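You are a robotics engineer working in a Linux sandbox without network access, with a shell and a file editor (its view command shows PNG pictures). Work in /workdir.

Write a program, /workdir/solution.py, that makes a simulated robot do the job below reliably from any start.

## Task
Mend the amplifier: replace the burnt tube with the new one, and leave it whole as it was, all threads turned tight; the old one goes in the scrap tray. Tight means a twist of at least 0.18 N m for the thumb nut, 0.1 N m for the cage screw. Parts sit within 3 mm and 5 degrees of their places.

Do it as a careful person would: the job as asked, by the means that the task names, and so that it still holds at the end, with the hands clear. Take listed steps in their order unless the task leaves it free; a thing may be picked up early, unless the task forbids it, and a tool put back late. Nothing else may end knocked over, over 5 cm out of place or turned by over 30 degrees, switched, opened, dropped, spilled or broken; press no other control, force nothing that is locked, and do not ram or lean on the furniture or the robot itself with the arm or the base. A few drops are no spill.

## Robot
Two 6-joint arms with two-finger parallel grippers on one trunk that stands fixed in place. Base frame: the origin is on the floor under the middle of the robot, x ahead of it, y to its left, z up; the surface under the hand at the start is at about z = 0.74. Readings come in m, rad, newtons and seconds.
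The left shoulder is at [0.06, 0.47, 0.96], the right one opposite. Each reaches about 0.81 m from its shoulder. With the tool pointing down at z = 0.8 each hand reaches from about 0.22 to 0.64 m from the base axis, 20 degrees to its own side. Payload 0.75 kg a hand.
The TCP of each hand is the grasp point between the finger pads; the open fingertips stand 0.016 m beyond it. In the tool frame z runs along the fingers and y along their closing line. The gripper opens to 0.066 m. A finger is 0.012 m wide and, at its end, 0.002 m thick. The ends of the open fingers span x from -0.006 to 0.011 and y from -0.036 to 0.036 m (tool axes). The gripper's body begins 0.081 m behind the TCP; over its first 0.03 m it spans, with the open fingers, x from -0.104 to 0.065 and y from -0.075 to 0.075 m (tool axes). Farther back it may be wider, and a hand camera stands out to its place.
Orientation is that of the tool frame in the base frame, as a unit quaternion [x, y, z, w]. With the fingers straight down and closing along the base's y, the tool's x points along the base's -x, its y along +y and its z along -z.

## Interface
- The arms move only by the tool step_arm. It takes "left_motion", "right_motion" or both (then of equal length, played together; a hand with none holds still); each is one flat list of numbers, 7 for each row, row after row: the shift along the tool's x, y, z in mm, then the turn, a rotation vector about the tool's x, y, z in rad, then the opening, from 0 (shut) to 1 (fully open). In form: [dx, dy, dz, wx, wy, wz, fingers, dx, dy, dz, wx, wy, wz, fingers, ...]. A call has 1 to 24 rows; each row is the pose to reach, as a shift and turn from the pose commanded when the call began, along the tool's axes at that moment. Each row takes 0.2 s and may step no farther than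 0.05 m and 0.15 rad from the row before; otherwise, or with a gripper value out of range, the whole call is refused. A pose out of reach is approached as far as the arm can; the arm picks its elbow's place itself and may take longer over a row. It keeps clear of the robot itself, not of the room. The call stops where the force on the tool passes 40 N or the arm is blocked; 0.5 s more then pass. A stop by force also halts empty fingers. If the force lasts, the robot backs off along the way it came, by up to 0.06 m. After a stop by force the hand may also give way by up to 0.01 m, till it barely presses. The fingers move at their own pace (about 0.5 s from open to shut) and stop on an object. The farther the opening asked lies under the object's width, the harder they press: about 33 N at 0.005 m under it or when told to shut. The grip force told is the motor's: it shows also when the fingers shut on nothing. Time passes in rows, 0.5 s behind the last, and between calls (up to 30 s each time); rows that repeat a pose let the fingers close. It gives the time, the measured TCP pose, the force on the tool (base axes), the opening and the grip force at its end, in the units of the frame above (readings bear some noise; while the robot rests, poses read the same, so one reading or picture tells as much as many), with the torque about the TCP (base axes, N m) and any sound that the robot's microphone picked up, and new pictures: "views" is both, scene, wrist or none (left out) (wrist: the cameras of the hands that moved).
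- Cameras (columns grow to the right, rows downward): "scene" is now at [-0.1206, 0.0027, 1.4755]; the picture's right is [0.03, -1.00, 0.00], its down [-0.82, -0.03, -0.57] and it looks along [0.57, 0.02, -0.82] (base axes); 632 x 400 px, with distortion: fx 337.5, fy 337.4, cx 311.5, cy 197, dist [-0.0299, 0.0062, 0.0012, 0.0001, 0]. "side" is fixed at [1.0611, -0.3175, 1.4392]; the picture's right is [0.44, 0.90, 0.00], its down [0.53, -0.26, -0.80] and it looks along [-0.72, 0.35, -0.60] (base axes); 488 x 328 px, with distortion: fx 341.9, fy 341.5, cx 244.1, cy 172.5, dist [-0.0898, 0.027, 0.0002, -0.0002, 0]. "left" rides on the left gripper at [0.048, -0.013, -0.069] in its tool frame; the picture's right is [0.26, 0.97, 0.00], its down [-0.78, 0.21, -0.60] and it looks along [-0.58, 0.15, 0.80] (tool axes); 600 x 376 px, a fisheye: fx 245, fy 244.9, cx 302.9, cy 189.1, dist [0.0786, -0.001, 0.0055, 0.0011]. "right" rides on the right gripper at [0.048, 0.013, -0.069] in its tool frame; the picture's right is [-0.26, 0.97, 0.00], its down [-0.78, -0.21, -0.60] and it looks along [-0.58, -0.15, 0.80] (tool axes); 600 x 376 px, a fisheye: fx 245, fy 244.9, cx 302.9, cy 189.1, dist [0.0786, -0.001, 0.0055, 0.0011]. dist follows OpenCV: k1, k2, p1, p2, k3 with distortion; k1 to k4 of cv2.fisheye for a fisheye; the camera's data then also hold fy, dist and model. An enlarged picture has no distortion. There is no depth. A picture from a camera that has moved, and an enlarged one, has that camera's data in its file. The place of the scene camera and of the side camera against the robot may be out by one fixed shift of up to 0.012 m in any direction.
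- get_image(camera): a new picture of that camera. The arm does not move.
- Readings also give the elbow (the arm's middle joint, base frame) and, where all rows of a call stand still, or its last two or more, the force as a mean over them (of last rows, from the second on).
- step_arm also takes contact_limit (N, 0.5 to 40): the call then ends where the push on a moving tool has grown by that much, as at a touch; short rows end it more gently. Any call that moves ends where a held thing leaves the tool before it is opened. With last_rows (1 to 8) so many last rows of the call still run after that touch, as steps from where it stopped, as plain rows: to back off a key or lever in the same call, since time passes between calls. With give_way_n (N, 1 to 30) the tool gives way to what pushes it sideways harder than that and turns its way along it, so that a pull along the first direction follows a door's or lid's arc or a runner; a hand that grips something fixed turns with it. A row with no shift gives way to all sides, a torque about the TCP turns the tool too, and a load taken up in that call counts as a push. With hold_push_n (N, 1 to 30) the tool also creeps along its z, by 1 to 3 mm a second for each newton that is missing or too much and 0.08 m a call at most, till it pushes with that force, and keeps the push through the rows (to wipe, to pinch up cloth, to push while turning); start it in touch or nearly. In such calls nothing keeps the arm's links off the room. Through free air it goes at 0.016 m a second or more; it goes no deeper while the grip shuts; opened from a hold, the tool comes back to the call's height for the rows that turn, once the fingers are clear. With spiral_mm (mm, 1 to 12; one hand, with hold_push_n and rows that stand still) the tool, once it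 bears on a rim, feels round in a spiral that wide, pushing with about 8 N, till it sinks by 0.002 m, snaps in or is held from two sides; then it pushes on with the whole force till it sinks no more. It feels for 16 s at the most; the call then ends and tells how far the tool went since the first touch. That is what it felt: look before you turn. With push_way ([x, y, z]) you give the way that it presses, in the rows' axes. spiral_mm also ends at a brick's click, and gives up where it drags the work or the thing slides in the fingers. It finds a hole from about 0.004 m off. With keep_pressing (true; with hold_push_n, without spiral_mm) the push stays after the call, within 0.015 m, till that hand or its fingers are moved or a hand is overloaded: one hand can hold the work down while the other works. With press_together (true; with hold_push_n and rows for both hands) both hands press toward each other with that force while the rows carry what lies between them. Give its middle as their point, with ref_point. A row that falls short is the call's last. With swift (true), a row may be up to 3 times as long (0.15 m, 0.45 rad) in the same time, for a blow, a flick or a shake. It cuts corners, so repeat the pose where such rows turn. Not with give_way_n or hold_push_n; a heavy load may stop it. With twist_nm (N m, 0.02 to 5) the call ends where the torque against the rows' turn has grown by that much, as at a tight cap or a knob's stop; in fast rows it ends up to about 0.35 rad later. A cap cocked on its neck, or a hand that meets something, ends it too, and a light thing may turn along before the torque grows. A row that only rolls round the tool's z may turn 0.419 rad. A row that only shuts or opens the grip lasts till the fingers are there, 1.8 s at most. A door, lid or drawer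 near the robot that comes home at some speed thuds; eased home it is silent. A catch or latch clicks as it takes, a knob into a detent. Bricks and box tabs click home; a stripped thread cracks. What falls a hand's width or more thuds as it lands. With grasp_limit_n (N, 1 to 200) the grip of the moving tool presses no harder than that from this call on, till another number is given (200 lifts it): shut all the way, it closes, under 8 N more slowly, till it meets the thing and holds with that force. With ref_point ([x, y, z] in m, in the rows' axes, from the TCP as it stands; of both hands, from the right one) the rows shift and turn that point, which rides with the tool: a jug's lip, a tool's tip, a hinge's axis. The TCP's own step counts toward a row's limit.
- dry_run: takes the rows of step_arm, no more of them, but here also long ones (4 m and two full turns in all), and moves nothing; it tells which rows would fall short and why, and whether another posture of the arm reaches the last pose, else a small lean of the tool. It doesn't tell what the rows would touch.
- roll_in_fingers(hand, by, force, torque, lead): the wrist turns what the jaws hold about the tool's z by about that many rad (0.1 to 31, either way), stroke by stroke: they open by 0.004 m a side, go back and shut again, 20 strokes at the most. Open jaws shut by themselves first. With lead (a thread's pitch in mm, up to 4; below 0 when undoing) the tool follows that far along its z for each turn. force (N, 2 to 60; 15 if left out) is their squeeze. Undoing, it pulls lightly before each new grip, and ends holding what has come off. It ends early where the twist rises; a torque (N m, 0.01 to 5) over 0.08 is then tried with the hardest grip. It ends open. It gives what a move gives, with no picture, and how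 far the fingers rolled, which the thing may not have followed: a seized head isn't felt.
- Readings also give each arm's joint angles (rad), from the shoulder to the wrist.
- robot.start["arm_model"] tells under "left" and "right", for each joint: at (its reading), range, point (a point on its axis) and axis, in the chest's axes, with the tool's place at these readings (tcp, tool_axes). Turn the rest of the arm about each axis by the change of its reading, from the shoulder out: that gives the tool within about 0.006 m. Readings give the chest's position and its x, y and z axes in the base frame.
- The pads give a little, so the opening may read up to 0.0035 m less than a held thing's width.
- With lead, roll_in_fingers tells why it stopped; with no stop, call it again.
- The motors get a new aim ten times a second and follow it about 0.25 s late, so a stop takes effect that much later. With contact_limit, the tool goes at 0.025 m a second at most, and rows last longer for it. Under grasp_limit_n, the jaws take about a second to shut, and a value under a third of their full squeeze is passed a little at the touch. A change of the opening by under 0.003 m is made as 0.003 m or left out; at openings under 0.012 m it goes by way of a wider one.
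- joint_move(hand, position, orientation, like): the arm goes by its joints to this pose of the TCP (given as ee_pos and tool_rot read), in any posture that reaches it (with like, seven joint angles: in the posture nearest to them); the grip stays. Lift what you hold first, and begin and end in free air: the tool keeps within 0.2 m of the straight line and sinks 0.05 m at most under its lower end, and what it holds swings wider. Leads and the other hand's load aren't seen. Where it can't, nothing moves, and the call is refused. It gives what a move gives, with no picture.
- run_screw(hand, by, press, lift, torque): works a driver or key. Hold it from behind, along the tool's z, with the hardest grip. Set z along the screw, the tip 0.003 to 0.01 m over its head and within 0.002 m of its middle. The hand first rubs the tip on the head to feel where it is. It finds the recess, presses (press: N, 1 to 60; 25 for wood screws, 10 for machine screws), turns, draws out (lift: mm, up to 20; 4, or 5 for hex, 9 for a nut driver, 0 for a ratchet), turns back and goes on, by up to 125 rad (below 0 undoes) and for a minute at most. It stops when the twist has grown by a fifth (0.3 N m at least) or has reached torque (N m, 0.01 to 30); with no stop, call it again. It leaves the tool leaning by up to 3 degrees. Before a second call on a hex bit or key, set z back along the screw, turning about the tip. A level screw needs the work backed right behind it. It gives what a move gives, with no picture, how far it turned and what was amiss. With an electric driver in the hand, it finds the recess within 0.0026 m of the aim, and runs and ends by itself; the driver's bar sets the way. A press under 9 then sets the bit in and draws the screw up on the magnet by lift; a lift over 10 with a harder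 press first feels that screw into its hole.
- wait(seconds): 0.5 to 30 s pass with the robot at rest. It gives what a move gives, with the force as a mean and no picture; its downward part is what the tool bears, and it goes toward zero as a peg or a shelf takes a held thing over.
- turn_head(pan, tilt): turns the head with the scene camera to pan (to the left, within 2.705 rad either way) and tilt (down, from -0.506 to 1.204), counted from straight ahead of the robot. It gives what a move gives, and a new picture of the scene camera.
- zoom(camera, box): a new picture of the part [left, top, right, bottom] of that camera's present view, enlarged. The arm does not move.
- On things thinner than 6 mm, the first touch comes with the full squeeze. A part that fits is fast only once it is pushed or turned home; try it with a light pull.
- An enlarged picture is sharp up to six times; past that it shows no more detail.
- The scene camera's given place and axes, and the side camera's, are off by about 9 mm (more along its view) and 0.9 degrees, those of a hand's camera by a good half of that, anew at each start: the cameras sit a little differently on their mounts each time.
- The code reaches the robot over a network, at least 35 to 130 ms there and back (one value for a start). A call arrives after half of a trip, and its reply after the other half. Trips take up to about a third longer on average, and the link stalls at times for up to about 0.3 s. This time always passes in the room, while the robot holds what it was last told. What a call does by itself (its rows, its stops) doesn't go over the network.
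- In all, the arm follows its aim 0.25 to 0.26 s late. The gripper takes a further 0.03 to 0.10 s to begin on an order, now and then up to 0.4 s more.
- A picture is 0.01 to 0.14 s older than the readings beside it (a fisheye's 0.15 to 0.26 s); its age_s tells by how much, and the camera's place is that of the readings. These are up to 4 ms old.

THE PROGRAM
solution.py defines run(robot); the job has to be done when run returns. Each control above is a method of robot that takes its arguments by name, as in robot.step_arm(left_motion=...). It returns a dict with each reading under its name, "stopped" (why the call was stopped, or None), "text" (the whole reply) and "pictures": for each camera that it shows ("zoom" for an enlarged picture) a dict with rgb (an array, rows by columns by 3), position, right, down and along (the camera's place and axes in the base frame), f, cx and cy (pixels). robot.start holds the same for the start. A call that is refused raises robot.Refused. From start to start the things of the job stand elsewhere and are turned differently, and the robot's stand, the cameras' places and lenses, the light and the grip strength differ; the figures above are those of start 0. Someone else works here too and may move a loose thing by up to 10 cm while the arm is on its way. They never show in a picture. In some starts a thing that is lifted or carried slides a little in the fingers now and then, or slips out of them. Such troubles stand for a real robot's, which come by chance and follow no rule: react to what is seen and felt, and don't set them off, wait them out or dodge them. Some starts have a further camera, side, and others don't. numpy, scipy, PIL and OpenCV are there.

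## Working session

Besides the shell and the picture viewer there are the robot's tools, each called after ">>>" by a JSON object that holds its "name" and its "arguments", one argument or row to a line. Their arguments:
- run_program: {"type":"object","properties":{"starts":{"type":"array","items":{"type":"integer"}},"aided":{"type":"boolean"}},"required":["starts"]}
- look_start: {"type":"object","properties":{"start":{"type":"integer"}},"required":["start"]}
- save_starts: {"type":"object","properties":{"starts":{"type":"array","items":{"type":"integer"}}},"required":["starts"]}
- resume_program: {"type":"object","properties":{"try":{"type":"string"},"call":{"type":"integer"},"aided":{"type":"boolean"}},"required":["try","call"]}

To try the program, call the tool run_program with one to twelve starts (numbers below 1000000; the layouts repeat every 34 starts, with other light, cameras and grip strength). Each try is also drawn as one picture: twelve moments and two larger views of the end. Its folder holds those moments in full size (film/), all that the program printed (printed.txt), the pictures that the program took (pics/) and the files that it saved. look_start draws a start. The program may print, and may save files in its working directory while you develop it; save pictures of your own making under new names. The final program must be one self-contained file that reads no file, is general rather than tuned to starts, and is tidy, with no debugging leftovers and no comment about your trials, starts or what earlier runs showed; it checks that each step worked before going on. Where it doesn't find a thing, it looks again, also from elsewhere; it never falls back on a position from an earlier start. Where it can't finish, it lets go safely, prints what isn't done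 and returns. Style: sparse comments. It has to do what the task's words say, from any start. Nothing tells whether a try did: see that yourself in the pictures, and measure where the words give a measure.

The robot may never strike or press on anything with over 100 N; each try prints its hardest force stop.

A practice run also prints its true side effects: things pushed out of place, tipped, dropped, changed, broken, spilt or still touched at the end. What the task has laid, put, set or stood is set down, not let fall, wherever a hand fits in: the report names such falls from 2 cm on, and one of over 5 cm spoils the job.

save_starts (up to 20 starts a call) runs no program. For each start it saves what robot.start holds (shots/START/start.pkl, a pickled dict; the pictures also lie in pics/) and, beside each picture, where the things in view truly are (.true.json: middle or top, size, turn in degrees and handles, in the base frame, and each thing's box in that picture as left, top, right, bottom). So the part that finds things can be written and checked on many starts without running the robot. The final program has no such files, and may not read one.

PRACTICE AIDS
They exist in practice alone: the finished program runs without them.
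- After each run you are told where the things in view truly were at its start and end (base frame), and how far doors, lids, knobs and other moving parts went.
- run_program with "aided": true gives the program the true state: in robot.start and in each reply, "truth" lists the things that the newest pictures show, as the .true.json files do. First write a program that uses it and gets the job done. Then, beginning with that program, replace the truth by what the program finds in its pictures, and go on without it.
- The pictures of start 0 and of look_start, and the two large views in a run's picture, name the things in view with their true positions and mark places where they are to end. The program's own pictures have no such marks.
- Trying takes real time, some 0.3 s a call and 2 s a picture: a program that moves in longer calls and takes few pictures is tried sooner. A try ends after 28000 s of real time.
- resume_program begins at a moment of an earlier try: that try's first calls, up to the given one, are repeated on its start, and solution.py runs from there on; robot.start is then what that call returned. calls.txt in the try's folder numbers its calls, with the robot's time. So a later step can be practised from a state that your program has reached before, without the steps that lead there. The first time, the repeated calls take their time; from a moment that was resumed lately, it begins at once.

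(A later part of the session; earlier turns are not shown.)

```bash
cd /workdir && cat src/c_calib.py src/d_fit.py src/d_parts.py src/e_find.py
```

```text
# ---------------------------------------------------------------- self-calibration

# Left-hand poses (x, y, z, yaw, lean about x, lean about y); the right hand mirrors them.
CALIBRATION_POSES = [
    (0.43, 0.17, 1.07, 0.7, -0.3, 0.3), (0.27, 0.37, 1.09, 0.5, -0.7, -0.3), (0.45, 0.22, 1.10, 0.4, -0.6, 0.4),
    (0.27, 0.19, 1.06, -0.2, 0.2, -0.4), (0.34, 0.30, 1.06, -0.5, 0.0, 0.0), (0.23, 0.19, 1.09, -0.7, 0.2, -0.6),
    (0.43, 0.17, 1.07, -1.3, -0.4, 0.4), (0.47, 0.42, 1.07, -1.5, -0.5, -0.1), (0.46, 0.21, 1.16, -1.6, 0.3, -0.6),
    (0.46, 0.22, 1.07, -1.8, -0.6, 0.4), (0.22, 0.26, 1.10, -2.0, -0.6, -0.6), (0.25, 0.19, 1.12, -2.3, 0.2, -0.6),
    (0.23, 0.40, 1.08, -2.4, 0.1, -0.6), (0.46, 0.33, 1.07, -2.6, -0.4, 0.4)]
ERROR_SPREAD = np.array([0.05] * 6 + [0.006] * 3 + [0.008] * 3)


def own_parts(views):
    """Mask of what stays put in a hand camera: the fingers and the dark rim."""
    stack = np.stack([v.grey / v.grey.mean() for v in views])
    still = (np.percentile(stack, 80, axis=0) < 0.85).astype(np.uint8)
    return cv2.dilate(cv2.morphologyEx(still, cv2.MORPH_OPEN, np.ones((3, 3))), np.ones((9, 9)))


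def features(view, mask):
    big = cv2.resize(view.grey, None, fx=2, fy=2, interpolation=cv2.INTER_CUBIC)
    big = np.clip(big * 200 / np.percentile(big, 97), 0, 255).astype(np.uint8)
    sift = cv2.SIFT_create(1500, contrastThreshold=0.015, enable_precise_upscale=True)
    spots, marks = sift.detectAndCompute(big, 255 * (1 - cv2.resize(mask, None, fx=2, fy=2)))
    if marks is None:
        return np.zeros((0, 3)), np.zeros((0, 128), np.float32)
    uv = (np.array([s.pt for s in spots]) - 0.5) / 2
    return view.bearings(uv), np.sqrt(marks / marks.sum(1, keepdims=True))


def pair_up(views, found):
    """Bearings of the same spots in pairs of views."""
    pairs = []
    for i, (rays_a, marks_a) in enumerate(found):
        for j, (rays_b, marks_b) in enumerate(found[:i]):
            if min(len(rays_a), len(rays_b)) < 20 or norm(views[i].eye - views[j].eye) < 0.04:
                continue
            likeness = marks_a @ marks_b.T
            best = likeness.argmax(1)
            top = np.partition(likeness, -2, axis=1)
            keep = (1 - top[:, -1] < 0.6 * (1 - top[:, -2])) & (likeness.argmax(0)[best] == np.arange(len(best)))
            a, b = rays_a[keep], rays_b[best[keep]]
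            pairs += [np.c_[np.full(len(a), i), np.full(len(a), j), a, b]]
    pairs = np.concatenate(pairs)
    return pairs[:, 0].astype(int), pairs[:, 1].astype(int), pairs[:, 2:5], pairs[:, 5:]


def fit_errors(arms, views, pairs):
    """Set the joint and camera-mount errors that make matched rays meet; tells how many do."""
    i, j, a, b = pairs

    def misses(errors):
        for arm, e in zip(arms, errors.reshape(2, 12)):
            arm.errors = e.copy()
        poses = np.array([v.owner.camera_pose(v) for v in views])
        da = np.einsum('nij,nj->ni', poses[i, :3, :3], a)
        db = np.einsum('nij,nj->ni', poses[j, :3, :3], b)
        base = unit(poses[j, :3, 3] - poses[i, :3, 3])
        na, nb = np.cross(base, da), np.cross(base, db)
        parallax = ((da - db) * base).sum(1)
        return (na * db).sum(1) / np.sqrt((na * na).sum(1) + (nb * nb).sum(1) + 1e-4), parallax

    errors, prior = np.zeros(24), np.tile(ERROR_SPREAD, 2) ** -2.0
    for scale in np.r_[np.geomspace(0.06, 0.002, 16), [0.002] * 4]:
        J = np.stack([misses(errors + 1e-5 * e)[0] for e in np.eye(24)], 1)
        miss, parallax = misses(errors)
        J = (J - miss[:, None]) / 1e-5
        weight = (parallax > -2 * scale) / (1 + (miss / scale) ** 2) ** 2 / scale ** 2 / 20
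        H = J.T @ (J * weight[:, None]) + np.diag(prior)
        errors -= np.linalg.solve(H, J.T @ (weight * miss) + prior * errors)
    good = np.abs(misses(errors)[0]) < 0.003
    for view in views:
        view.update()
    return good.sum()


# ---------------------------------------------------------------- fitting outlines to pictures

# Colour of the inner side of an edge against its outer side; ANY takes every edge.
ANY, LIGHT, DARK = np.zeros(3), np.ones(3) / 3, -np.ones(3) / 3
RED, YELLOW = np.array([1.0, -0.7, -0.3]), np.array([0.3, 0.7, -1.0])


def marks(points, along, outward, tone):
    """Rows of point (given in mm), direction, outward side and tone."""
    return np.hstack(np.broadcast_arrays(np.asarray(points) * MM, along, outward, tone))


def ring(radius, z, tone=ANY, centre=(0, 0), facing=None, count=36):
    """A circle about z; with facing, only the half toward that direction."""
    angles = np.arange(count) * 2 * np.pi / count
    out = np.c_[np.cos(angles), np.sin(angles), np.zeros(count)]
    if facing is not None:
        out = out[out @ unit(facing * [1, 1, 0]) > 0.15]
    return marks(out * radius + [*centre, z], np.cross(Z, out), out, tone)


def edge(a, b, outward=Z, tone=ANY, count=10):
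    return marks(np.linspace(a, b, count), unit(np.subtract(b, a)), outward, tone)


def oblong(length, width, z, tone=ANY, centre=(0, 0), count=14):
    corner = lambda i, j: np.array([centre[0] + i * length / 2, centre[1] + j * width / 2, z])
    short = max(3, int(count * width / length))
    return np.vstack([edge(corner(-0.94, s), corner(0.94, s), s * Y, tone, count) for s in (1, -1)]
                     + [edge(corner(s, -0.85), corner(s, 0.85), s * X, tone, short) for s in (1, -1)])


def walls(radius, low, high, eye, tone=ANY, count=8):
    """The two outlines of a cylinder about z."""
    half = np.arccos(min(0.99, radius * MM / norm(eye[:2])))
    sides = [level(heading(eye) + s * half) for s in (1, -1)]
    return np.vstack([edge(out * radius + Z * low, out * radius + Z * high, out, tone, count) for out in sides])


def dome(radius, z, eye, tone=ANY, count=28):
    """The outline of the upper half of a ball."""
    sight = eye / MM - Z * z
    near = radius / norm(sight)
    rim = ring(1 / MM, 0, count=count)[:, :3] @ rot(swing(Z, sight)).T
    out = rim * np.sqrt(1 - near ** 2) + unit(sight) * near
    return marks(out * radius + Z * z, np.cross(unit(sight), rim), rim, tone)[out[:, 2] > -0.05]


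def slopes(view, blur):
    """Steps of log colour along columns and rows."""
    blur = 2 ** (np.round(2 * np.log2(max(blur, 1.0))) / 2)
    if blur not in view.cache:
        shrink = max(1, int(blur / 2))
        image = np.log(view.rgb.astype(np.float32) + 14)
        height, width = np.array(image.shape[:2]) // shrink
        image = cv2.resize(image[:height * shrink, :width * shrink], (width, height), interpolation=cv2.INTER_AREA)
        image = cv2.GaussianBlur(image, None, blur / shrink) * np.float32(2.5 * blur / shrink / 8)
        view.cache = {blur: (shrink, cv2.Sobel(image, -1, 1, 0), cv2.Sobel(image, -1, 0, 1))}
    return view.cache[blur]


def profiles(shape, pose, view, blur, offsets):
    """Edge strength across each mark of a shape, and how far a twist of the pose moves the mark."""
    eye = apply(inv(pose), view.eye)
    rows = shape(eye)
    points, tone = rows[:, :3], rows[:, 9:]
    see = lambda p: view.project(apply(pose, p))
    uv = see(points)
    along = unit(see(points + 1e-5 * rows[:, 3:6]) - uv)
    across = along[:, ::-1] * [1, -1]
    across *= np.where(((see(points + 1e-5 * rows[:, 6:9]) - uv) * across).sum(1) < 0, -1, 1)[:, None]
    scale = view.focal[0] / norm(points - eye)
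    J = np.stack([((see(points + 1e-5 * e) - uv) * across).sum(1) for e in np.eye(3)], 1) / 1e-5 / scale[:, None]
    J = np.c_[J, np.cross(points, J)]
    spots = uv[:, None] + across[:, None] * (scale[:, None] * offsets)[..., None]
    shrink, *images = slopes(view, blur * np.median(scale))
    gx, gy = (view.sample(image, (spots + 0.5) / shrink - 0.5) for image in images)
    normal, skew = (gx * d[:, :1, None] + gy * d[:, 1:, None] for d in (-across, along))
    toned = np.einsum('nkc,nc->nk', normal, tone) - np.abs(np.einsum('nkc,nc->nk', skew, tone))
    strength = np.where(tone.any(1)[:, None], toned, (norm(normal) - norm(skew)) / 1.7).clip(0)
    shown = view.inside(uv) & ~view.hides(apply(pose, points))
    return (strength / (strength + 0.12) * view.inside(spots))[shown], J[shown]


def fit(shape, pose, views, shifts, turns=(0, 0, 0), grain=0.2):
    """The pose near a guess at which a shape lies on the pictures' edges, and how well it does (0 to 1).

    The search goes as far as shifts (mm) and turns (degrees) along the shape's own axes.
    """
    limits = np.r_[np.multiply(shifts, MM), np.radians(turns)]
    size = norm(shape(apply(inv(pose), views[0].eye))[:, :3]).max()
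    levers = np.array([1, 1, 1, size, size, size])
    random, total, spread = np.random.default_rng(0), np.zeros(6), limits.copy()
    blur = max((spread * levers).max() / 10, grain * MM)
    for last in range(20):
        step = blur / 2
        count = int(min(norm(spread * levers) / step, 40)) + 2
        found = [profiles(shape, pose, v, blur, np.arange(-count, count + 1) * step) for v in views]
        strength, J = (np.concatenate(part) for part in zip(*found))
        if len(J) < 12:
            return pose, 0.0
        table, base = strength.ravel().astype(np.float32), np.arange(len(J)) * (2 * count + 1)

        def merit(twists):
            at = np.clip(twists @ J.T / step + count, 0, 2 * count - 1e-3).astype(np.float32)
            index = at.astype(int)
            part = at - index
            return (table[base + index] * (1 - part) + table[base + index + 1] * part).mean(1)

        twists = np.vstack([np.zeros(6), random.uniform(-1, 1, (250 * np.count_nonzero(limits), 6)) * spread])
        for noise in (0.3, 0.2, 0.12, 0.07, 0.04, 0.02):
            cost = 0.015 * (((total + twists) / (limits + 1e-12)) ** 2).sum(1) - merit(twists)
            best = twists[np.argsort(cost)[:20]]
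            twists = np.vstack([best, np.repeat(best, 15, 0) + noise * spread * random.normal(size=(300, 6))])
        pose, total = pose @ frame(rot(best[0, 3:]), best[0, :3]), total + best[0]
        if blur <= grain * MM and last:
            return pose, float(merit(best[:1])[0])
        spread = np.minimum(limits, 4 * blur / levers)
        blur = max(blur / 2, grain * MM)


# ---------------------------------------------------------------- the parts

TABLE = 0.74
STRAP = 0.92
SCREW_SPAN = 0.108

# Places in the amplifier's axes: the origin is on the cage's strap, x runs to the right and y to the back.
POSTS = [shift(side * SCREW_SPAN, 0, 0) for side in (-1, 1)]
STUD = shift(-0.024, 0, -0.035)
SOCKETS = [shift(x, 0, -0.108) for x in (-0.06, 0.012)]


def screw_shape(eye):
    """A screw's head, with its underside at z = 0."""
    return np.vstack([ring(4.1, 4.0), ring(5.5, 2.6, LIGHT, facing=eye)])


def cage_shape(eye):
    """The top of the cage, with the strap at z = 0."""
    return np.vstack([edge((side * 45, s * 12, 0), (side * 124, s * 12, 0), count=18) for s in (1, -1) for side in (1, -1)]
                     + [oblong(252, 100, -2, count=30), oblong(77, 13, 29, count=12)]
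                     + [ring(4.6, 3.5, LIGHT, (side * 108, 0), count=16) for side in (1, -1)])


def cage_frame_shape(eye):
    """The rims and corners of the cage's front, and its strap."""
    return np.vstack([edge((-122, y, z), (122, y, z), out * Z, DARK, 30) for y, z, out in ((-51, -10, -1), (-51, -124, -1), (-48, -112, 1))]
                     + [edge((s * 125.5, -50, -4), (s * 125.5, -50, -122), s * X, DARK, 24) for s in (1, -1)]
                     + [edge((side * 55, s * 12, 0), (side * 124, s * 12, 0)) for s in (1, -1) for side in (1, -1)])


def cage_front_shape(eye):
    bars = [edge((x + s, -49.5, -16), (x + s, -49.5, -104), s * X, DARK, 7) for x in np.arange(-9, 10) * 11.3 for s in (1, -1)]
    return np.vstack([cage_frame_shape(eye), *bars])


def nut_shape(eye):
    """The thumb nut, with its underside at z = 0."""
    return np.vstack([ring(13.3, 16, count=48), ring(3.3, 16, count=20)])


def bar_shape(eye):
    """The retainer bar, with its top at z = 0."""
    return np.vstack([oblong(106, 36, 0, RED, count=22), ring(11, 0, -RED, (36, 0)), ring(11, 0, -RED, (-36, 0)), ring(3, 0, -RED, count=14)])


def socket_shape(eye):
    holes = [ring(1.65, 0, DARK, 8.7 * level((k + 0.5) * np.pi / 4)[:2], count=8) for k in range(8)]
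    return np.vstack([ring(18, 0), *holes])


def tube_shape(eye):
    """A tube along z, with the underside of its base at z = 0."""
    return np.vstack([walls(16.5, 1, 17, eye, DARK, 12), walls(13, 22, 59, eye), dome(13, 61, eye),
                      ring(16.5, 0, facing=None if eye[2] < 0 else eye), ring(16.5, 18, facing=eye)])


def amp_boxes(amp):
    return [box(amp, (280, 190, 56), (0, 36, -152)), box(amp, (250, 72, 80), (0, 90, -84)),
            box(amp, (10, 10, 104), (-24, 0, -72)), box(amp, (34, 34, 84), (66, 0, -82)),
            *[box(amp @ post, (14, 14, 122), (0, 0, -63)) for post in POSTS]]


@dataclass(frozen=True)
class Part:
    """A part that is taken off and parked."""
    name: str
    shape: object
    size: tuple       # mm
    origin: float     # height of its origin over its foot
    grip: float       # width between the fingers
    margin: float     # bare table wanted round it
    distance: float   # distance wanted from other things
    merit: float      # the least merit of a true fit

    def boxes(self, pose):
        return [box(pose, self.size, (0, 0, self.size[2] / 2 - self.origin / MM))]


CAGE = Part('cage', cage_shape, (252, 102, 154), 0.124, 0.014, 0.025, 0.22, 0.33)
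NUT = Part('thumb nut', nut_shape, (27, 27, 16), 0.0, 0.027, 0.05, 0.09, 0.42)
BAR = Part('retainer bar', bar_shape, (106, 36, 12), 0.012, 0.037, 0.04, 0.08, 0.27)


# ---------------------------------------------------------------- maps of level planes

class Plan:
    """A square grid over a part of the table; rows run along x."""

    def __init__(self, xs, ys, pitch):
        self.origin, self.pitch = np.array([xs[0], ys[0]]), pitch
        self.xy = np.stack(np.meshgrid(np.arange(*xs, pitch), np.arange(*ys, pitch), indexing='ij'), -1)

    def points(self, z):
        return np.dstack([self.xy, np.full(self.xy.shape[:2], z)])

    def paint(self, view, z, farthest=0.6):
        """The log colours that a view gives the plane at a height; NaN where it shows nothing."""
        points = self.points(z)
        uv, way = view.project(points), view.eye - points
        shown = view.inside(uv, 4) & (norm(way) < farthest) & (unit(way)[..., 2] > 0.45) & (view.sample(view.fingers, uv) == 0)
        colours = np.log(view.sample(view.rgb, uv).astype(np.float32) + 14)
        return np.where(shown[..., None], colours, np.float32('nan'))

    def at(self, image, points):
        index = (np.asarray(points)[..., :2] - self.origin) / self.pitch
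        return ndimage.map_coordinates(image, np.moveaxis(index, -1, 0), order=1, mode='nearest')


def middle(stack, share=0.5):
    """A quantile over the first axis that leaves out NaN."""
    count = np.isfinite(stack).sum(0)
    return np.take_along_axis(np.sort(stack, 0), (share * np.maximum(count - 1, 0) + 0.5).astype(int)[None], 0)[0]


def find_cage(views, height, xs=(0.1, 0.72), ys=(-0.4, 0.62)):
    """The cage, by two light screw heads on a dark strap at a height; its y points away from the robot."""
    plan = Plan(xs, ys, 0.002)
    round_it = [(np.round(4.2 * np.cos(a)).astype(int), np.round(4.2 * np.sin(a)).astype(int)) for a in np.arange(8) * np.pi / 4]
    greys = np.stack([plan.paint(view, height + 0.003, 0.45).mean(-1) for view in views])
    dots = [cv2.blur(g, (3, 3)) - np.max([np.roll(g, step, (0, 1)) for step in round_it], 0) for g in np.nan_to_num(greys, nan=9.0)]
    dots = np.where(np.isfinite(greys), np.clip(dots, 0, 0.3), np.nan)
    dot = np.nansum(dots, 0) / (np.isfinite(dots).sum(0) + 2)
    grey = np.nan_to_num(middle(greys), nan=5.0)
    peaks = np.argwhere(dot == ndimage.maximum_filter(dot, 9))
    peaks = peaks[np.argsort(-dot[tuple(peaks.T)])[:40]]
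    best, pose = 0.0, None
    for i, a in enumerate(peaks):
        for b in peaks[:i]:
            A, B = plan.xy[tuple(a)], plan.xy[tuple(b)]
            strap = plan.at(grey, A + np.r_[0.07:0.25:0.02, 0.75:0.94:0.02][:, None] * (B - A))
            score = np.sqrt(dot[tuple(a)] * dot[tuple(b)]) / (1 + (strap.std() / 0.15) ** 2)
            if abs(norm(B - A) - 2 * SCREW_SPAN) < 0.007 and strap.mean() < np.median(grey) - 0.2 and score > best:
                best, pose = score, flat_pose(*(A + B) / 2, height, heading(B - A))
    if pose is not None and pose[:2, 1] @ pose[:2, 3] < 0:
        pose = pose @ frame(rot(Z * np.pi))
    return pose, best


class Table(Plan):
    """Brightness, redness and yellowness of a level plane in one camera, each against the bare table."""

    def __init__(self, views, amp, z=TABLE, tint=None):
        super().__init__((0.1, 0.76), (-0.66, 0.78), 0.003)
        self.z = z
        u, v, _ = np.moveaxis(apply(inv(amp), self.points(z)), -1, 0)
        out = np.maximum(np.abs(u) - 0.14, np.abs(v - 0.036) - 0.095)
        self.amp = out < 0.004
        band = (out > 0.02) & (out < 0.3) & (v < 0.13) & (self.xy[..., 0] > 0.2)
        mix = np.array([[1 / 3, 1, 0], [1 / 3, -1, 1], [1 / 3, 0, -1]], np.float32)
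        maps = np.stack([self.paint(view, z) @ mix for view in views])
        self.tint = np.nanmedian(maps[:, band, 1:], (0, 1)) if tint is None else tint
        maps[..., 1:] -= self.tint
        for colours in maps:
            plain = band & (norm(colours[..., 1:]) < 0.06)
            colours[..., 0] -= np.median(colours[plain, 0]) if plain.sum() > 200 else np.nan
        self.bright, self.red, self.yellow = np.moveaxis(middle(maps), -1, 0)

    @cached_property
    def room(self):
        """How far each spot is from the nearest one that is not bare table."""
        bare = (np.abs(self.bright + 0.07) < 0.37) & (self.red + self.yellow > -0.15) & (np.maximum(self.red, self.yellow) < 0.13)
        return ndimage.distance_transform_edt(np.pad(ndimage.median_filter(bare, 5) & ~self.amp, 1))[1:-1, 1:-1] * self.pitch

    def free_spots(self, length, width, yaws, margin, step=5):
        """Poses at which an oblong (mm) lies on bare table, and the room that is left round it."""
        cover = np.stack(np.meshgrid(np.linspace(-length, length, 11), np.linspace(-width, width, 5), 0), -1).reshape(-1, 3) * MM / 2
        middles = self.points(self.z)[::step, ::step][self.room[::step, ::step] > width * MM / 2 + margin]
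        for yaw in yaws:
            rooms = self.at(self.room, middles[:, None] + cover @ rot(Z * yaw).T).min(1)
            yield from ((flat_pose(*p, yaw), room) for p, room in zip(middles, rooms) if room > margin)

    def oblongs(self, inner, outer, length, width, count=4):
        """Where an oblong (mm) covers most of one map while a band round it covers most of another."""
        reach = int((np.hypot(length, width) / 2 + 14) * MM / self.pitch)
        grid = np.stack(np.mgrid[-reach:reach + 1, -reach:reach + 1], -1) * self.pitch / MM
        yaws, scores = np.arange(0, np.pi, np.pi / 36), []
        for yaw in yaws:
            out = np.max(np.abs(grid @ rot(Z * yaw)[:2, :2]) - [length / 2, width / 2], -1)
            scores.append(np.prod([cv2.filter2D(image.astype(np.float32), -1, part / part.sum(), borderType=cv2.BORDER_CONSTANT)
                                   for image, part in ((inner, out <= 0), (outer, (out > 5) & (out < 14)))], 0))
        score, yaw, found = np.max(scores, 0), yaws[np.argmax(scores, 0)], []
        while len(found) < count and score.max() > 0.2:
            best = np.unravel_index(score.argmax(), score.shape)
            found.append(flat_pose(*self.xy[best], self.z, yaw[best]))
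            score[norm(self.xy - self.xy[best]) < 0.4 * length * MM + 0.01] = 0
        return found


def sight(shape, pose, views, reach, top, grain=0.2):
    """Where a round part is: it is fitted in each view alone, and the rays through its top are crossed."""
    for within in (reach, 1.5):
        fits = [fit(shape, pose, [view], (within, within, 0), grain=grain) for view in views]
        merit = min(merit for _, merit in fits)
        eyes = np.array([view.eye for view in views])
        rays = unit(np.array([apply(M, Z * top * MM) for M, _ in fits]) - eyes)
        point = meet(eyes, rays)
        pose = moved(pose, point - apply(pose, Z * top * MM))
    return pose, merit * (norm(np.cross(point - eyes, rays)).max() < 2 * MM)
```

```bash
cd /workdir && cat src/f_thread.py src/g_job.py
```

```text
# ---------------------------------------------------------------- threads

TURNS = 6
PITCH = 1 * MM
STROKE = 2.9


class Thread:
    """A screw or nut that one hand turns with its fingers; the seat is the middle of its underside when tight."""

    def __init__(self, arm, seat, width, height, rise=0.0):
        self.arm, self.seat, self.width, self.height, self.rise = arm, seat.copy(), width, height, rise
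        self.opening = width + 0.008
        self.upright = arm.leaned(frame(DOWN, seat + Z * 0.004 + TIPS))[:3, :3]
        self.slope = norm(self.upright[:2, 2])

    def pose(self, roll, tips):
        """The hand about the part, with its fingertips at a height over the seat."""
        pivot = min(self.rise + self.height / 2, tips + 8 * MM)
        axis = frame(self.upright, self.seat + Z * pivot) @ shift(0, 0, pivot - tips - TIP)
        return self.arm.rolled(axis, roll) @ shift(-0.8 * MM, 0, 0)

    def lowest(self, pose):
        corners = [(x, s * (self.opening / 2 + 0.002), TIP) for x in finger_section(TIP, 0)[:2] for s in (1, -1)]
        return apply(pose, corners)[:, 2].min()

    def level_roll(self, wanted):
        """A roll near the wanted one; a leaning hand grips with both fingers at one height."""
        if self.slope < 0.06:
            return wanted
        rolls = np.arange(-STROKE, STROKE + 0.05, 0.1)
        return min(rolls, key=lambda r: abs(self.pose(r, 0)[2, 1]) + 0.03 * abs(r - wanted))

    def feel_seat(self):
        arm, pose = self.arm, self.pose(self.level_roll(self.arm.q[5]), 0)
        arm.set_grip(self.opening)
        arm.hover(pose, 8 * MM + self.rise)
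        if arm.lower(pose, 7 * MM) < -4.5 * MM:
            raise Trouble('nothing is under the fingers')
        self.seat[2] = self.lowest(arm.pose)

    def take(self, roll, clear=0.0):
        """Let go, turn the open hand to a roll and grip again, so far clear of the seat."""
        arm, roll = self.arm, self.level_roll(roll)
        spare = 0.3 * (self.rise + self.height - 4 * MM)
        low = max(clear + 0.3 * MM + spare, self.slope * (0.003 + spare))
        for attempt in range(16):
            if arm.grip == 0:
                arm.set_grip(self.opening)
            miss = arm.place(self.pose(roll, low))
            slack = attempt * 0.06 * MM
            if clear and self.lowest(arm.pose) - self.seat[2] < 0.2 * MM and miss[2] > 0.5 * MM:
                arm.bias[2] += 0.4 * MM
            if norm(miss[:2]) < 1.3 * MM + slack and -0.8 * MM - spare - slack < miss[2] < (0.6 * MM + spare + slack if clear else 1):
                arm.set_grip(0)
                if arm.holds(self.width):
                    return
        raise Trouble('the fingers do not get hold of a threaded part')

    def turn(self, way, most=2 * STROKE, **options):
        """One stroke, tightening if way is 1; tells the turns made."""
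        arm, spin = self.arm, way * self.arm.chain.spin
        self.take(-spin * STROKE, PITCH * (way > 0))
        begin = arm.q[5]
        # A leaning grip wobbles, and the head creeps out of the fingers the farther it is turned.
        room = self.rise - PITCH * (way > 0) + self.height - 1.2 * MM - self.slope * (self.width + MM)
        angle = np.clip(room / (0.22 * self.width * self.slope + 1e-9), 1.3, min(STROKE - spin * begin, most))
        arm.roll(begin + spin * angle, **options)
        turns = max(0, abs(arm.q[5] - begin) - (0 if arm.holds(self.width) else 0.6)) / (2 * np.pi)
        self.rise = float(np.clip(self.rise - way * turns * PITCH, 0, TURNS * PITCH))
        return turns

    def undo(self, turns):
        for _ in range(30):
            turns -= self.turn(-1, 2 * np.pi * turns)
            if turns < 0.05:
                return
        raise Trouble('a thread does not come undone')

    def twist(self, angle, step, **options):
        """A short tightening turn with the deepest grip; tells whether it was stopped."""
        arm, spin = self.arm, self.arm.chain.spin
        self.take(float(np.clip(arm.q[5], -1.2, 1.2)))
        arm.roll(arm.aim[5] + spin * angle, step, **options)
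        return 'torque' in (arm.cell.cut or '')

    def do_up(self, torque):
        """Turn the part down till it resists with a torque, then as tight as the fingers can."""
        turns = 0.0
        # The wrist's torque cannot be told in a far leaning hand, so there the turns are counted.
        while self.slope < 0.12 or turns < TURNS + 2:
            if turns > 2.5 * TURNS:
                raise Trouble('a thread does not come tight')
            turns += max(0.1, self.turn(1, twist_nm=0.085))
            if self.arm.cell.cut and self.rise < 1.5 * MM:
                self.rise = 0.0
                self.twist(1.0, 0.2)
                if self.twist(0.6, 0.08, twist_nm=torque):
                    break
        for _ in range(3):
            self.twist(0.7, 0.2)


# ---------------------------------------------------------------- the job

# Left-hand poses (x, y, yaw) for a look over the table; the right hand mirrors them.
SURVEY_POSES = [(0.44, 0.42, -2.2), (0.44, 0.24, -1.2), (0.30, 0.10, -2.4), (0.26, 0.12, -0.9), (0.27, 0.26, -0.3), (0.27, 0.42, 0.5)]
HIGH = 0.98
GROUND = box(shift(0, 0, TABLE), (4000, 4000, 200), (0, 0, -100))
ROBOT = box(shift(0, 0, TABLE), (310, 1200, 280), (0, 0, 0))
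SCREW, GLASS, BASE = 0.011, 0.026, 0.033


class Job:
    def __init__(self, robot):
        self.cell = Cell(robot)
        self.left, self.right = self.cell.arms
        self.views, self.amp, self.tables, self.threads, self.grips, self.homes, self.parked = {}, {}, {}, {}, {}, {}, {}

    # ------------------------------------------------------------ getting to know the place

    def calibrate(self):
        cell, views = self.cell, []
        for arm in cell.arms:
            cell.anchor(arm, arm.q + arm.sag(arm.q))
        for k in range(len(CALIBRATION_POSES)):
            paths = {}
            for arm, index in zip(cell.arms, (k, k - 7)):
                x, y, z, yaw, *lean = CALIBRATION_POSES[index]
                paths[arm] = arm.route(frame(down(arm.sign * yaw, (arm.sign * lean[0], lean[1], 0)), (x, arm.sign * y, z)))
            cell.play(paths, hold=3)
            for arm in cell.arms:
                if arm.adrift:
                    cell.anchor(arm, arm.q + arm.sag(arm.q))
                views.append(cell.look(arm))
        self.views = {arm: [view for view in views if view.owner is arm] for arm in cell.arms}
        masks = {arm: own_parts(own) for arm, own in self.views.items()}
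        if fit_errors(cell.arms, views, pair_up(views, [features(view, masks[view.owner]) for view in views])) < 1500:
            raise Trouble('the pictures have too little in common')

    def rest(self, arm):
        arm.travel(frame(down(-0.5 * arm.sign), (0.3, 0.38 * arm.sign, 1.06)), HIGH + 0.03)

    def survey(self, arm):
        """New pictures of a hand's side of the table."""
        self.rest(self.right if arm is self.left else self.left)
        arm.set_grip(OPEN)
        self.views[arm] = []
        for x, y, yaw in SURVEY_POSES:
            upright = down(arm.sign * yaw)
            arm.travel(arm.leaned(frame(rot(upright[:, 1] * 0.3) @ upright, (x, arm.sign * y, 1.05))), HIGH + 0.03, hold=2)
            self.views[arm].append(self.cell.look(arm))

    def nearest_views(self, arm, point, count=6):
        shown = [v for v in self.views[arm] if v.inside(v.project(point), 30) and not v.hides(point[None])[0]]
        return sorted(shown, key=lambda v: norm(v.eye - point))[:count]

    def find_amp(self):
        amp, merit = find_cage(self.views[self.left] + self.views[self.right], STRAP)
        if merit < 0.04:
            for arm in self.cell.arms:
                self.survey(arm)
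            raise Trouble('the amplifier is not in sight')
        for arm in self.cell.arms:
            views = self.nearest_views(arm, amp[:3, 3])
            self.amp[arm] = fit(cage_shape, amp, views, (6, 6, 5), (0, 0, 2), 0.7)[0] if len(views) > 1 else amp
            self.tables[arm] = Table(self.views[arm], self.amp[arm])

    def look_round(self, arm, shape, guess, top, radius, reach=6, rolls=(-2.1, 0.0, 2.1)):
        """Find a round part from above, from sides that cancel the camera's own error."""
        point, views = apply(guess, Z * top * MM), []
        for roll in sorted(rolls, key=lambda r: -r * np.sign(arm.q[5])):
            hover = arm.over(point + Z * 0.022, roll)
            if views:
                arm.roll(roll, hold=1)
            elif norm((hover - arm.pose)[:2, 3]) < 0.02:
                arm.go(arm.rolled(hover, arm.q[5]))
                arm.roll(roll, hold=1)
            else:
                arm.travel(hover, HIGH, hold=2)
            views.append(self.cell.zoom(arm, point, radius + reach * MM))
        pose, merit = sight(shape, guess, views, reach, top)
        return pose if merit > 0.2 else None

    # ------------------------------------------------------------ screws

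    def thread_of(self, post, rise=0.0):
        """Bring the better placed hand over a screw."""
        lean = lambda arm: norm(arm.leaned(frame(DOWN, (self.amp[arm] @ POSTS[post])[:3, 3] + TIPS))[:2, 2]) + 1e-3 * (arm.sign > 0) * (2 * post - 1)
        arm = min(self.cell.arms, key=lean)
        self.rest(self.right if arm is self.left else self.left)
        arm.set_grip(0.04)
        head = self.look_round(arm, screw_shape, self.amp[arm] @ POSTS[post] @ shift(0, 0, rise), 4, 0.008)
        if head is None:
            raise Trouble('a cage screw is not in sight')
        thread = Thread(arm, head[:3, 3] - Z * rise, SCREW, 0.004, rise)
        thread.feel_seat()
        return thread

    def undo_screw(self, post):
        thread = self.threads[post] = self.thread_of(post)
        thread.undo(TURNS + 0.4)
        thread.arm.let_go(thread.opening, 0.03)

    def do_screw(self, post):
        thread = self.threads[post] = self.thread_of(post, TURNS * PITCH)
        thread.do_up(0.1)
        thread.arm.let_go(thread.opening, 0.03)

    # ------------------------------------------------------------ carrying and parking

    def obstacles(self, arm, but=None):
        """Boxes round the amplifier and what is parked."""
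        return amp_boxes(self.amp[arm]) + [ROBOT] + [b for part, pose in self.parked.items() if part is not but for b in part.boxes(pose)]

    def parking(self, part, held, boxes):
        """A place on bare table for a part that the left hand holds."""
        arm, amp = self.left, self.amp[self.left]
        shoulder, hand = arm.chain.points[1], hand_points(part.grip + 0.012)
        rim = oblong(*part.size[:2], 0, count=6)[:, :3]

        def cost(spot):
            pose, room = spot
            free = clearance(apply(pose, rim), boxes)
            return (0.3 * abs(norm((pose[:3, 3] - shoulder)[:2]) - 0.4) - 2 * min(room, part.margin) - min(free, part.distance)
                    + 0.2 * (apply(inv(amp), pose[:3, 3])[:2] + [0.15, -0.02]).clip(0).sum() + 0.01 * abs(heading(pose[:2, 0] @ amp[:2, :2])))

        yaws = heading(amp[:, 0]) + np.radians([0, 22, 45, 68, 90, 112])
        for pose, _ in sorted(self.tables[arm].free_spots(*part.size[:2], yaws, 0.008), key=cost):
            pose = moved(pose, Z * part.origin)
            grip = pose @ inv(held)
            if (all(arm.reaches(moved(grip, Z * up)) for up in (0, 0.14)) and clearance(apply(grip, hand), boxes) > 0.015
                    and clearance(apply(pose, rim), boxes) > 0.02 and arm.allowed(moved(grip, -X * 0.01))):
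                return pose
        raise Trouble(f'there is no room for the {part.name}')

    def grasp(self, arm, pose, part, width, clear, spare=0.016, within=1.2 * MM):
        """Come down on a part from a clear height and grip it."""
        arm.set_grip(width + spare)
        arm.travel(arm.above(pose, clear + 0.014), HIGH)
        arm.hover(pose, clear, within=1.5 * MM)
        if arm.lower(pose, step=6 * MM) > 4 * MM:
            arm.go(arm.above(pose, clear + 0.014))
            raise Trouble('something is in the way of the fingers')
        if norm(gap(arm.pose, pose)[:3] * [1, 1, 0.4]) > within:
            arm.hover(pose, within=within, upright=0.4)
        arm.set_grip(0)
        if not arm.holds(width):
            arm.let_go(width + spare, clear + 0.014)
            raise Trouble('the fingers did not get hold')
        arm.held = inv(arm.pose) @ part
        arm.held[1, 3] = 0

    def park(self, part):
        arm = self.left
        spot = self.parking(part, arm.held, self.obstacles(arm))
        pose, foot = spot @ inv(arm.held), apply(arm.held, -Z * part.origin)
        if part is CAGE:
            arm.go(arm.raised(moved(arm.pose, (pose - arm.pose)[:3, 3] * [0.6, 0.6, 0]), 0), step=0.02)
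        arm.travel(moved(pose, Z * 0.035), max(arm.height() - 0.004, HIGH - 0.03), step=0.02)
        arm.hover(moved(pose, Z * 0.018), point=foot, within=2 * MM)
        if arm.lower(pose, 0.004, foot) > 0.016:
            raise Trouble(f'the {part.name} does not reach the table')
        now = arm.pose @ arm.held
        self.parked[part] = flat_pose(*now[:2, 3], spot[2, 3], heading(now[:, 0]))
        arm.let_go(part.grip + 0.016)

    def look_about(self, arm, point, height=HIGH - 0.03):
        """Wide pictures all round a spot."""
        arm.set_grip(OPEN)
        views = []
        for roll in np.array([2.1, 0, -2.1]) * (1 if arm.q[5] > 0 else -1):
            if views:
                arm.roll(roll, hold=1)
            else:
                arm.travel(arm.over(np.r_[point[:2], height], roll), HIGH, hold=2)
            views.append(self.cell.look(arm))
        return views

    def table_in(self, arm, views, z):
        return Table(views, self.amp[arm], z, self.tables[arm].tint)

    def spot_part(self, part, views):
        """Where a parked part lies in some views, or None."""
        last = self.parked[part]
        if part is CAGE:
            guesses = [find_cage(views, TABLE + part.origin, (0.1, 0.72), (-0.1, 0.8))[0]]
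        else:
            table = self.table_in(self.left, views, TABLE + part.size[2] * MM)
            odd = (np.abs(table.bright) > 0.4) | (np.hypot(table.red, table.yellow) > 0.17)
            guesses = table.oblongs(odd & (self.tables[self.left].room > 0), ~odd & np.isfinite(table.red), *np.multiply(part.size[:2], 0.9))
        guesses = [last] + [moved(M, Z * (last - M)[2, 3]) for M in guesses if M is not None]
        fits = [fit(part.shape, M, views, (9, 9, 0), (0, 0, 6 * (part is not NUT)), 0.7) for M in guesses]
        pose, merit = max(fits, key=lambda found: found[1] - 0.3 * norm((found[0] - last)[:3, 3]))
        turn = heading(last[:, 0]) - heading(pose[:, 0])
        return pose @ frame(rot(Z * (turn if part is NUT else turn - wrap(turn, np.pi)))) if merit > part.merit else None

    def find_part(self, part):
        arm = self.left
        for _ in range(3):
            last = self.parked[part]
            pose = self.spot_part(part, self.look_about(arm, last[:3, 3], 0.98 if part is CAGE else 0.93))
            if pose is None:
                self.survey(arm)
                pose = self.spot_part(part, self.views[arm])
            if pose is not None:
                self.parked[part] = pose
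                if norm((pose - last)[:2, 3]) < 0.03:
                    return pose
        raise Trouble(f'the {part.name} is not in sight')

    def fetch(self, part):
        """Take a parked part up again, with the grip that it came off with."""
        arm, found = self.left, self.find_part(part)
        boxes, hand = self.obstacles(arm, part), hand_points(part.grip + 0.016)

        def merit(turn):
            pose = found @ frame(rot(Z * turn)) @ self.grips[part]
            return min(clearance(apply(pose, hand), boxes), 0.02) - 0.002 * abs(turn) - (not all(arm.reaches(moved(pose, Z * up)) for up in (0, 0.1)))

        found = found @ frame(rot(Z * max(np.arange(-np.pi, np.pi, np.pi / 8 if part is NUT else np.pi), key=merit)))
        pose = found @ self.grips[part]
        pose = moved(pose, Z * max(0, TABLE + 0.002 - apply(pose, hand)[:, 2].min()))
        self.grasp(arm, pose, found, part.grip, 0.026 if part is CAGE else 0.018)
        del self.parked[part]

    def in_hand(self, part, guess, *ranges):
        """How the left camera sees the part that its hand holds; a wider range has to fit clearly better."""
        arm = self.left
        view = self.cell.zoom(arm, (arm.pose @ guess)[:3, 3], 0.032 if part is NUT else 0.06)
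        fits = [fit(part.shape, arm.pose @ guess, [view], *limits, 0.3) for limits in ranges]
        pose, merit = fits[int(np.argmax([merit - 0.04 * k for k, (_, merit) in enumerate(fits)]))]
        return inv(arm.pose) @ pose, merit

    def pull_off_stud(self, part, pose):
        """Lift a gripped part straight off the stud, noting how it sat; tells whether it came."""
        arm = self.left
        arm.held, start = inv(arm.pose) @ pose, arm.pose
        self.grips[part] = shift(*-inv(arm.held)[:2, 3], 0) @ inv(arm.held)
        self.homes[part] = pose, arm.held, *self.in_hand(part, arm.held, ((2, 2, 1), (0, 0, 2 * (part is BAR))))
        arm.go(moved(start, Z * 0.016), step=0.004, hold=1)
        if (arm.pose - start)[2, 3] < 0.006 or not arm.holds(part.grip):
            return False
        arm.go(moved(start, Z * 0.045), step=0.008)
        return True

    def put_over_stud(self, part, entry):
        """Fetch a part and bring it down over the stud, which it meets at a height."""
        arm, (home, held, first, clear) = self.left, self.homes[part]
        self.fetch(part)
        arm.travel(moved(home @ inv(arm.held), Z * 0.045), HIGH - 0.02, step=0.02, hold=1)
        for _ in range(4):
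            seen, merit = self.in_hand(part, arm.held @ inv(held) @ first, ((4, 0, 1), (0, 0, 0)), ((6, 0, 10), (0, 10, 0)))
            if merit > 0.6 * clear:
                arm.held = held @ inv(first) @ seen
            if self.insert(arm, home @ inv(arm.held), arm.held[:3, 3], entry) < 0.003:
                return
            arm.go(moved(arm.pose, Z * 0.03), step=0.008, hold=1)
        raise Trouble(f'the {part.name} does not go over the stud')

    def insert(self, arm, pose, point, entry, depth=0.0):
        """Lower a held part past an entry, feeling round if it rests there; tells how high it has stayed."""
        arm.hover(moved(pose, Z * (entry + 0.006)), point=point, within=1.0 * MM, upright=0.25)
        first = max(entry - 0.008, depth)
        if arm.lower(moved(pose, Z * first), 0.002, point) + first < entry - 0.004:
            return arm.lower(moved(pose, Z * depth), 0.004, point) + depth
        arm.feel_in()
        return arm.height(point) - apply(pose, point)[2]

    # ------------------------------------------------------------ the cage

    def cage_picture(self, cage):
        return self.cell.zoom(None, apply(cage, [(x, y, z) for x in (-0.126, 0.126) for y, z in ((-0.051, -0.124), (0.02, 0))]), 0.025)

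    def see_cage(self):
        """Correct the held cage's place in the fingers by the head camera."""
        arm = self.left
        cage = self.head_error @ arm.pose @ arm.held
        views = [self.cage_picture(cage)]
        cage = fit(cage_frame_shape, cage, views, (14, 0, 10), (0, 6, 0), 0.7)[0]
        cage, merit = fit(cage_front_shape, cage, views, (2, 0, 2), (0.6, 1, 1), 0.4)
        if merit > 0.6 * self.cage_merit:
            arm.held = inv(arm.pose) @ inv(self.head_error) @ cage

    def cage_off(self):
        arm, amp = self.left, self.amp[self.left]
        self.rest(self.right)
        views = [self.cage_picture(amp)]
        cage = fit(cage_frame_shape, amp, views, (25, 25, 0), (0, 0, 2), 0.7)[0]
        cage, self.cage_merit = fit(cage_front_shape, cage, views, (2.5, 6, 6), (1, 1, 1), 0.4)
        self.head_error = cage @ inv(amp)
        grips = [shift(0, 0, 0.024) @ frame(rot(-Y * lean) @ DOWN) for lean in np.arange(0, 0.8, 0.02)]
        self.grips[CAGE] = next((g for g in grips if arm.reaches(moved(amp @ g, Z * 0.145), 0.15)), grips[-1])
        self.grasp(arm, amp @ self.grips[CAGE], amp, CAGE.grip, 0.026, 0.024, 2 * MM)
        seated, arm.load = arm.pose, Z * 3.0
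        arm.go(moved(seated, Z * 0.018), step=0.004, hold=1)
        if (arm.pose - seated)[2, 3] < 0.008:
            raise Trouble('the cage is held down')
        arm.go(*[moved(seated, Z * up - 0.004 * amp[:3, 1]) for up in (0.04, 0.145)], step=0.012)
        self.park(CAGE)

    def cage_on(self):
        arm, amp = self.left, self.amp[self.left]
        self.fetch(CAGE)
        arm.load = Z * 3.0
        goal = lambda up, front=0.0: moved(amp @ inv(arm.held), Z * up - front * amp[:3, 1])
        top = goal(0.145, 0.005)
        arm.go(arm.raised(arm.pose, (top - arm.pose)[2, 3]), step=0.02)
        arm.go(arm.raised(moved(top, (arm.pose - top)[:3, 3] * [0.4, 0.4, 0]), 0), top, step=0.02, hold=2)
        self.see_cage()
        arm.bias = np.zeros(3)
        arm.go(goal(0.145, 0.005), goal(0.035, 0.004), step=0.012, hold=2)
        self.see_cage()
        for _ in range(4):
            arm.hover(goal(0.018), point=arm.held[:3, 3], within=0.9 * MM, upright=0.25)
            self.see_cage()
            ends = [(x, y, z) for x in (-0.11, 0.11) for y, z in ((0, 0), (0, -0.06))]
            if norm((apply(arm.pose @ arm.held, ends) - apply(amp, ends))[:, :2]).max() < 1.2 * MM:
                break
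        if arm.lower(goal(0), 0.004, arm.held[:3, 3]) > 0.003:
            raise Trouble('the cage does not go down on its pins')
        arm.let_go(CAGE.grip + 0.02)

    # ------------------------------------------------------------ the nut and the bar

    def nut_thread(self, rise):
        return Thread(self.left, (self.deck @ STUD)[:3, 3], NUT.grip, 0.016, rise)

    def nut_off(self):
        arm, amp = self.left, self.amp[self.left]
        arm.set_grip(0.045)
        nut = self.look_round(arm, nut_shape, amp @ STUD, 16, 0.016)
        if nut is None:
            raise Trouble('the thumb nut is not in sight')
        self.deck = moved(amp, (nut - amp @ STUD)[:3, 3] * [1, 1, 0])
        thread = self.nut_thread(0.0)
        arm.set_grip(thread.opening)
        arm.hover(thread.pose(arm.q[5], 0.02), within=1.5 * MM)
        thread.undo(TURNS + 0.3)
        for _ in range(4):
            thread.take(0.0, 0.003)
            if self.pull_off_stud(NUT, flat_pose(*thread.seat + Z * thread.rise, heading(-arm.pose[:, 0]))):
                return self.park(NUT)
            thread.undo(1)
        raise Trouble('the thumb nut does not come off')

    def nut_on(self):
        self.put_over_stud(NUT, 0.008)
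        thread = self.nut_thread(TURNS * PITCH)
        thread.do_up(0.2)
        self.left.let_go(thread.opening)

    def bar_off(self):
        arm, bar = self.left, self.deck @ STUD
        grips = [shift(0, 0, -0.010) @ frame(rot(-Y * lean) @ DOWN) @ shift(-2 * MM, 0, -TIP) for lean in np.arange(0, 0.6, 0.02)]
        grip = next((g for g in grips if arm.reaches(moved(bar @ g, Z * 0.045), 0.2)), grips[-1])
        self.grasp(arm, bar @ grip, bar, BAR.grip, 0.014, 0.012)
        if not self.pull_off_stud(BAR, bar):
            raise Trouble('the retainer bar does not come off')
        self.park(BAR)

    def bar_on(self):
        self.put_over_stud(BAR, 0.017)
        self.left.let_go(BAR.grip + 0.012)
```

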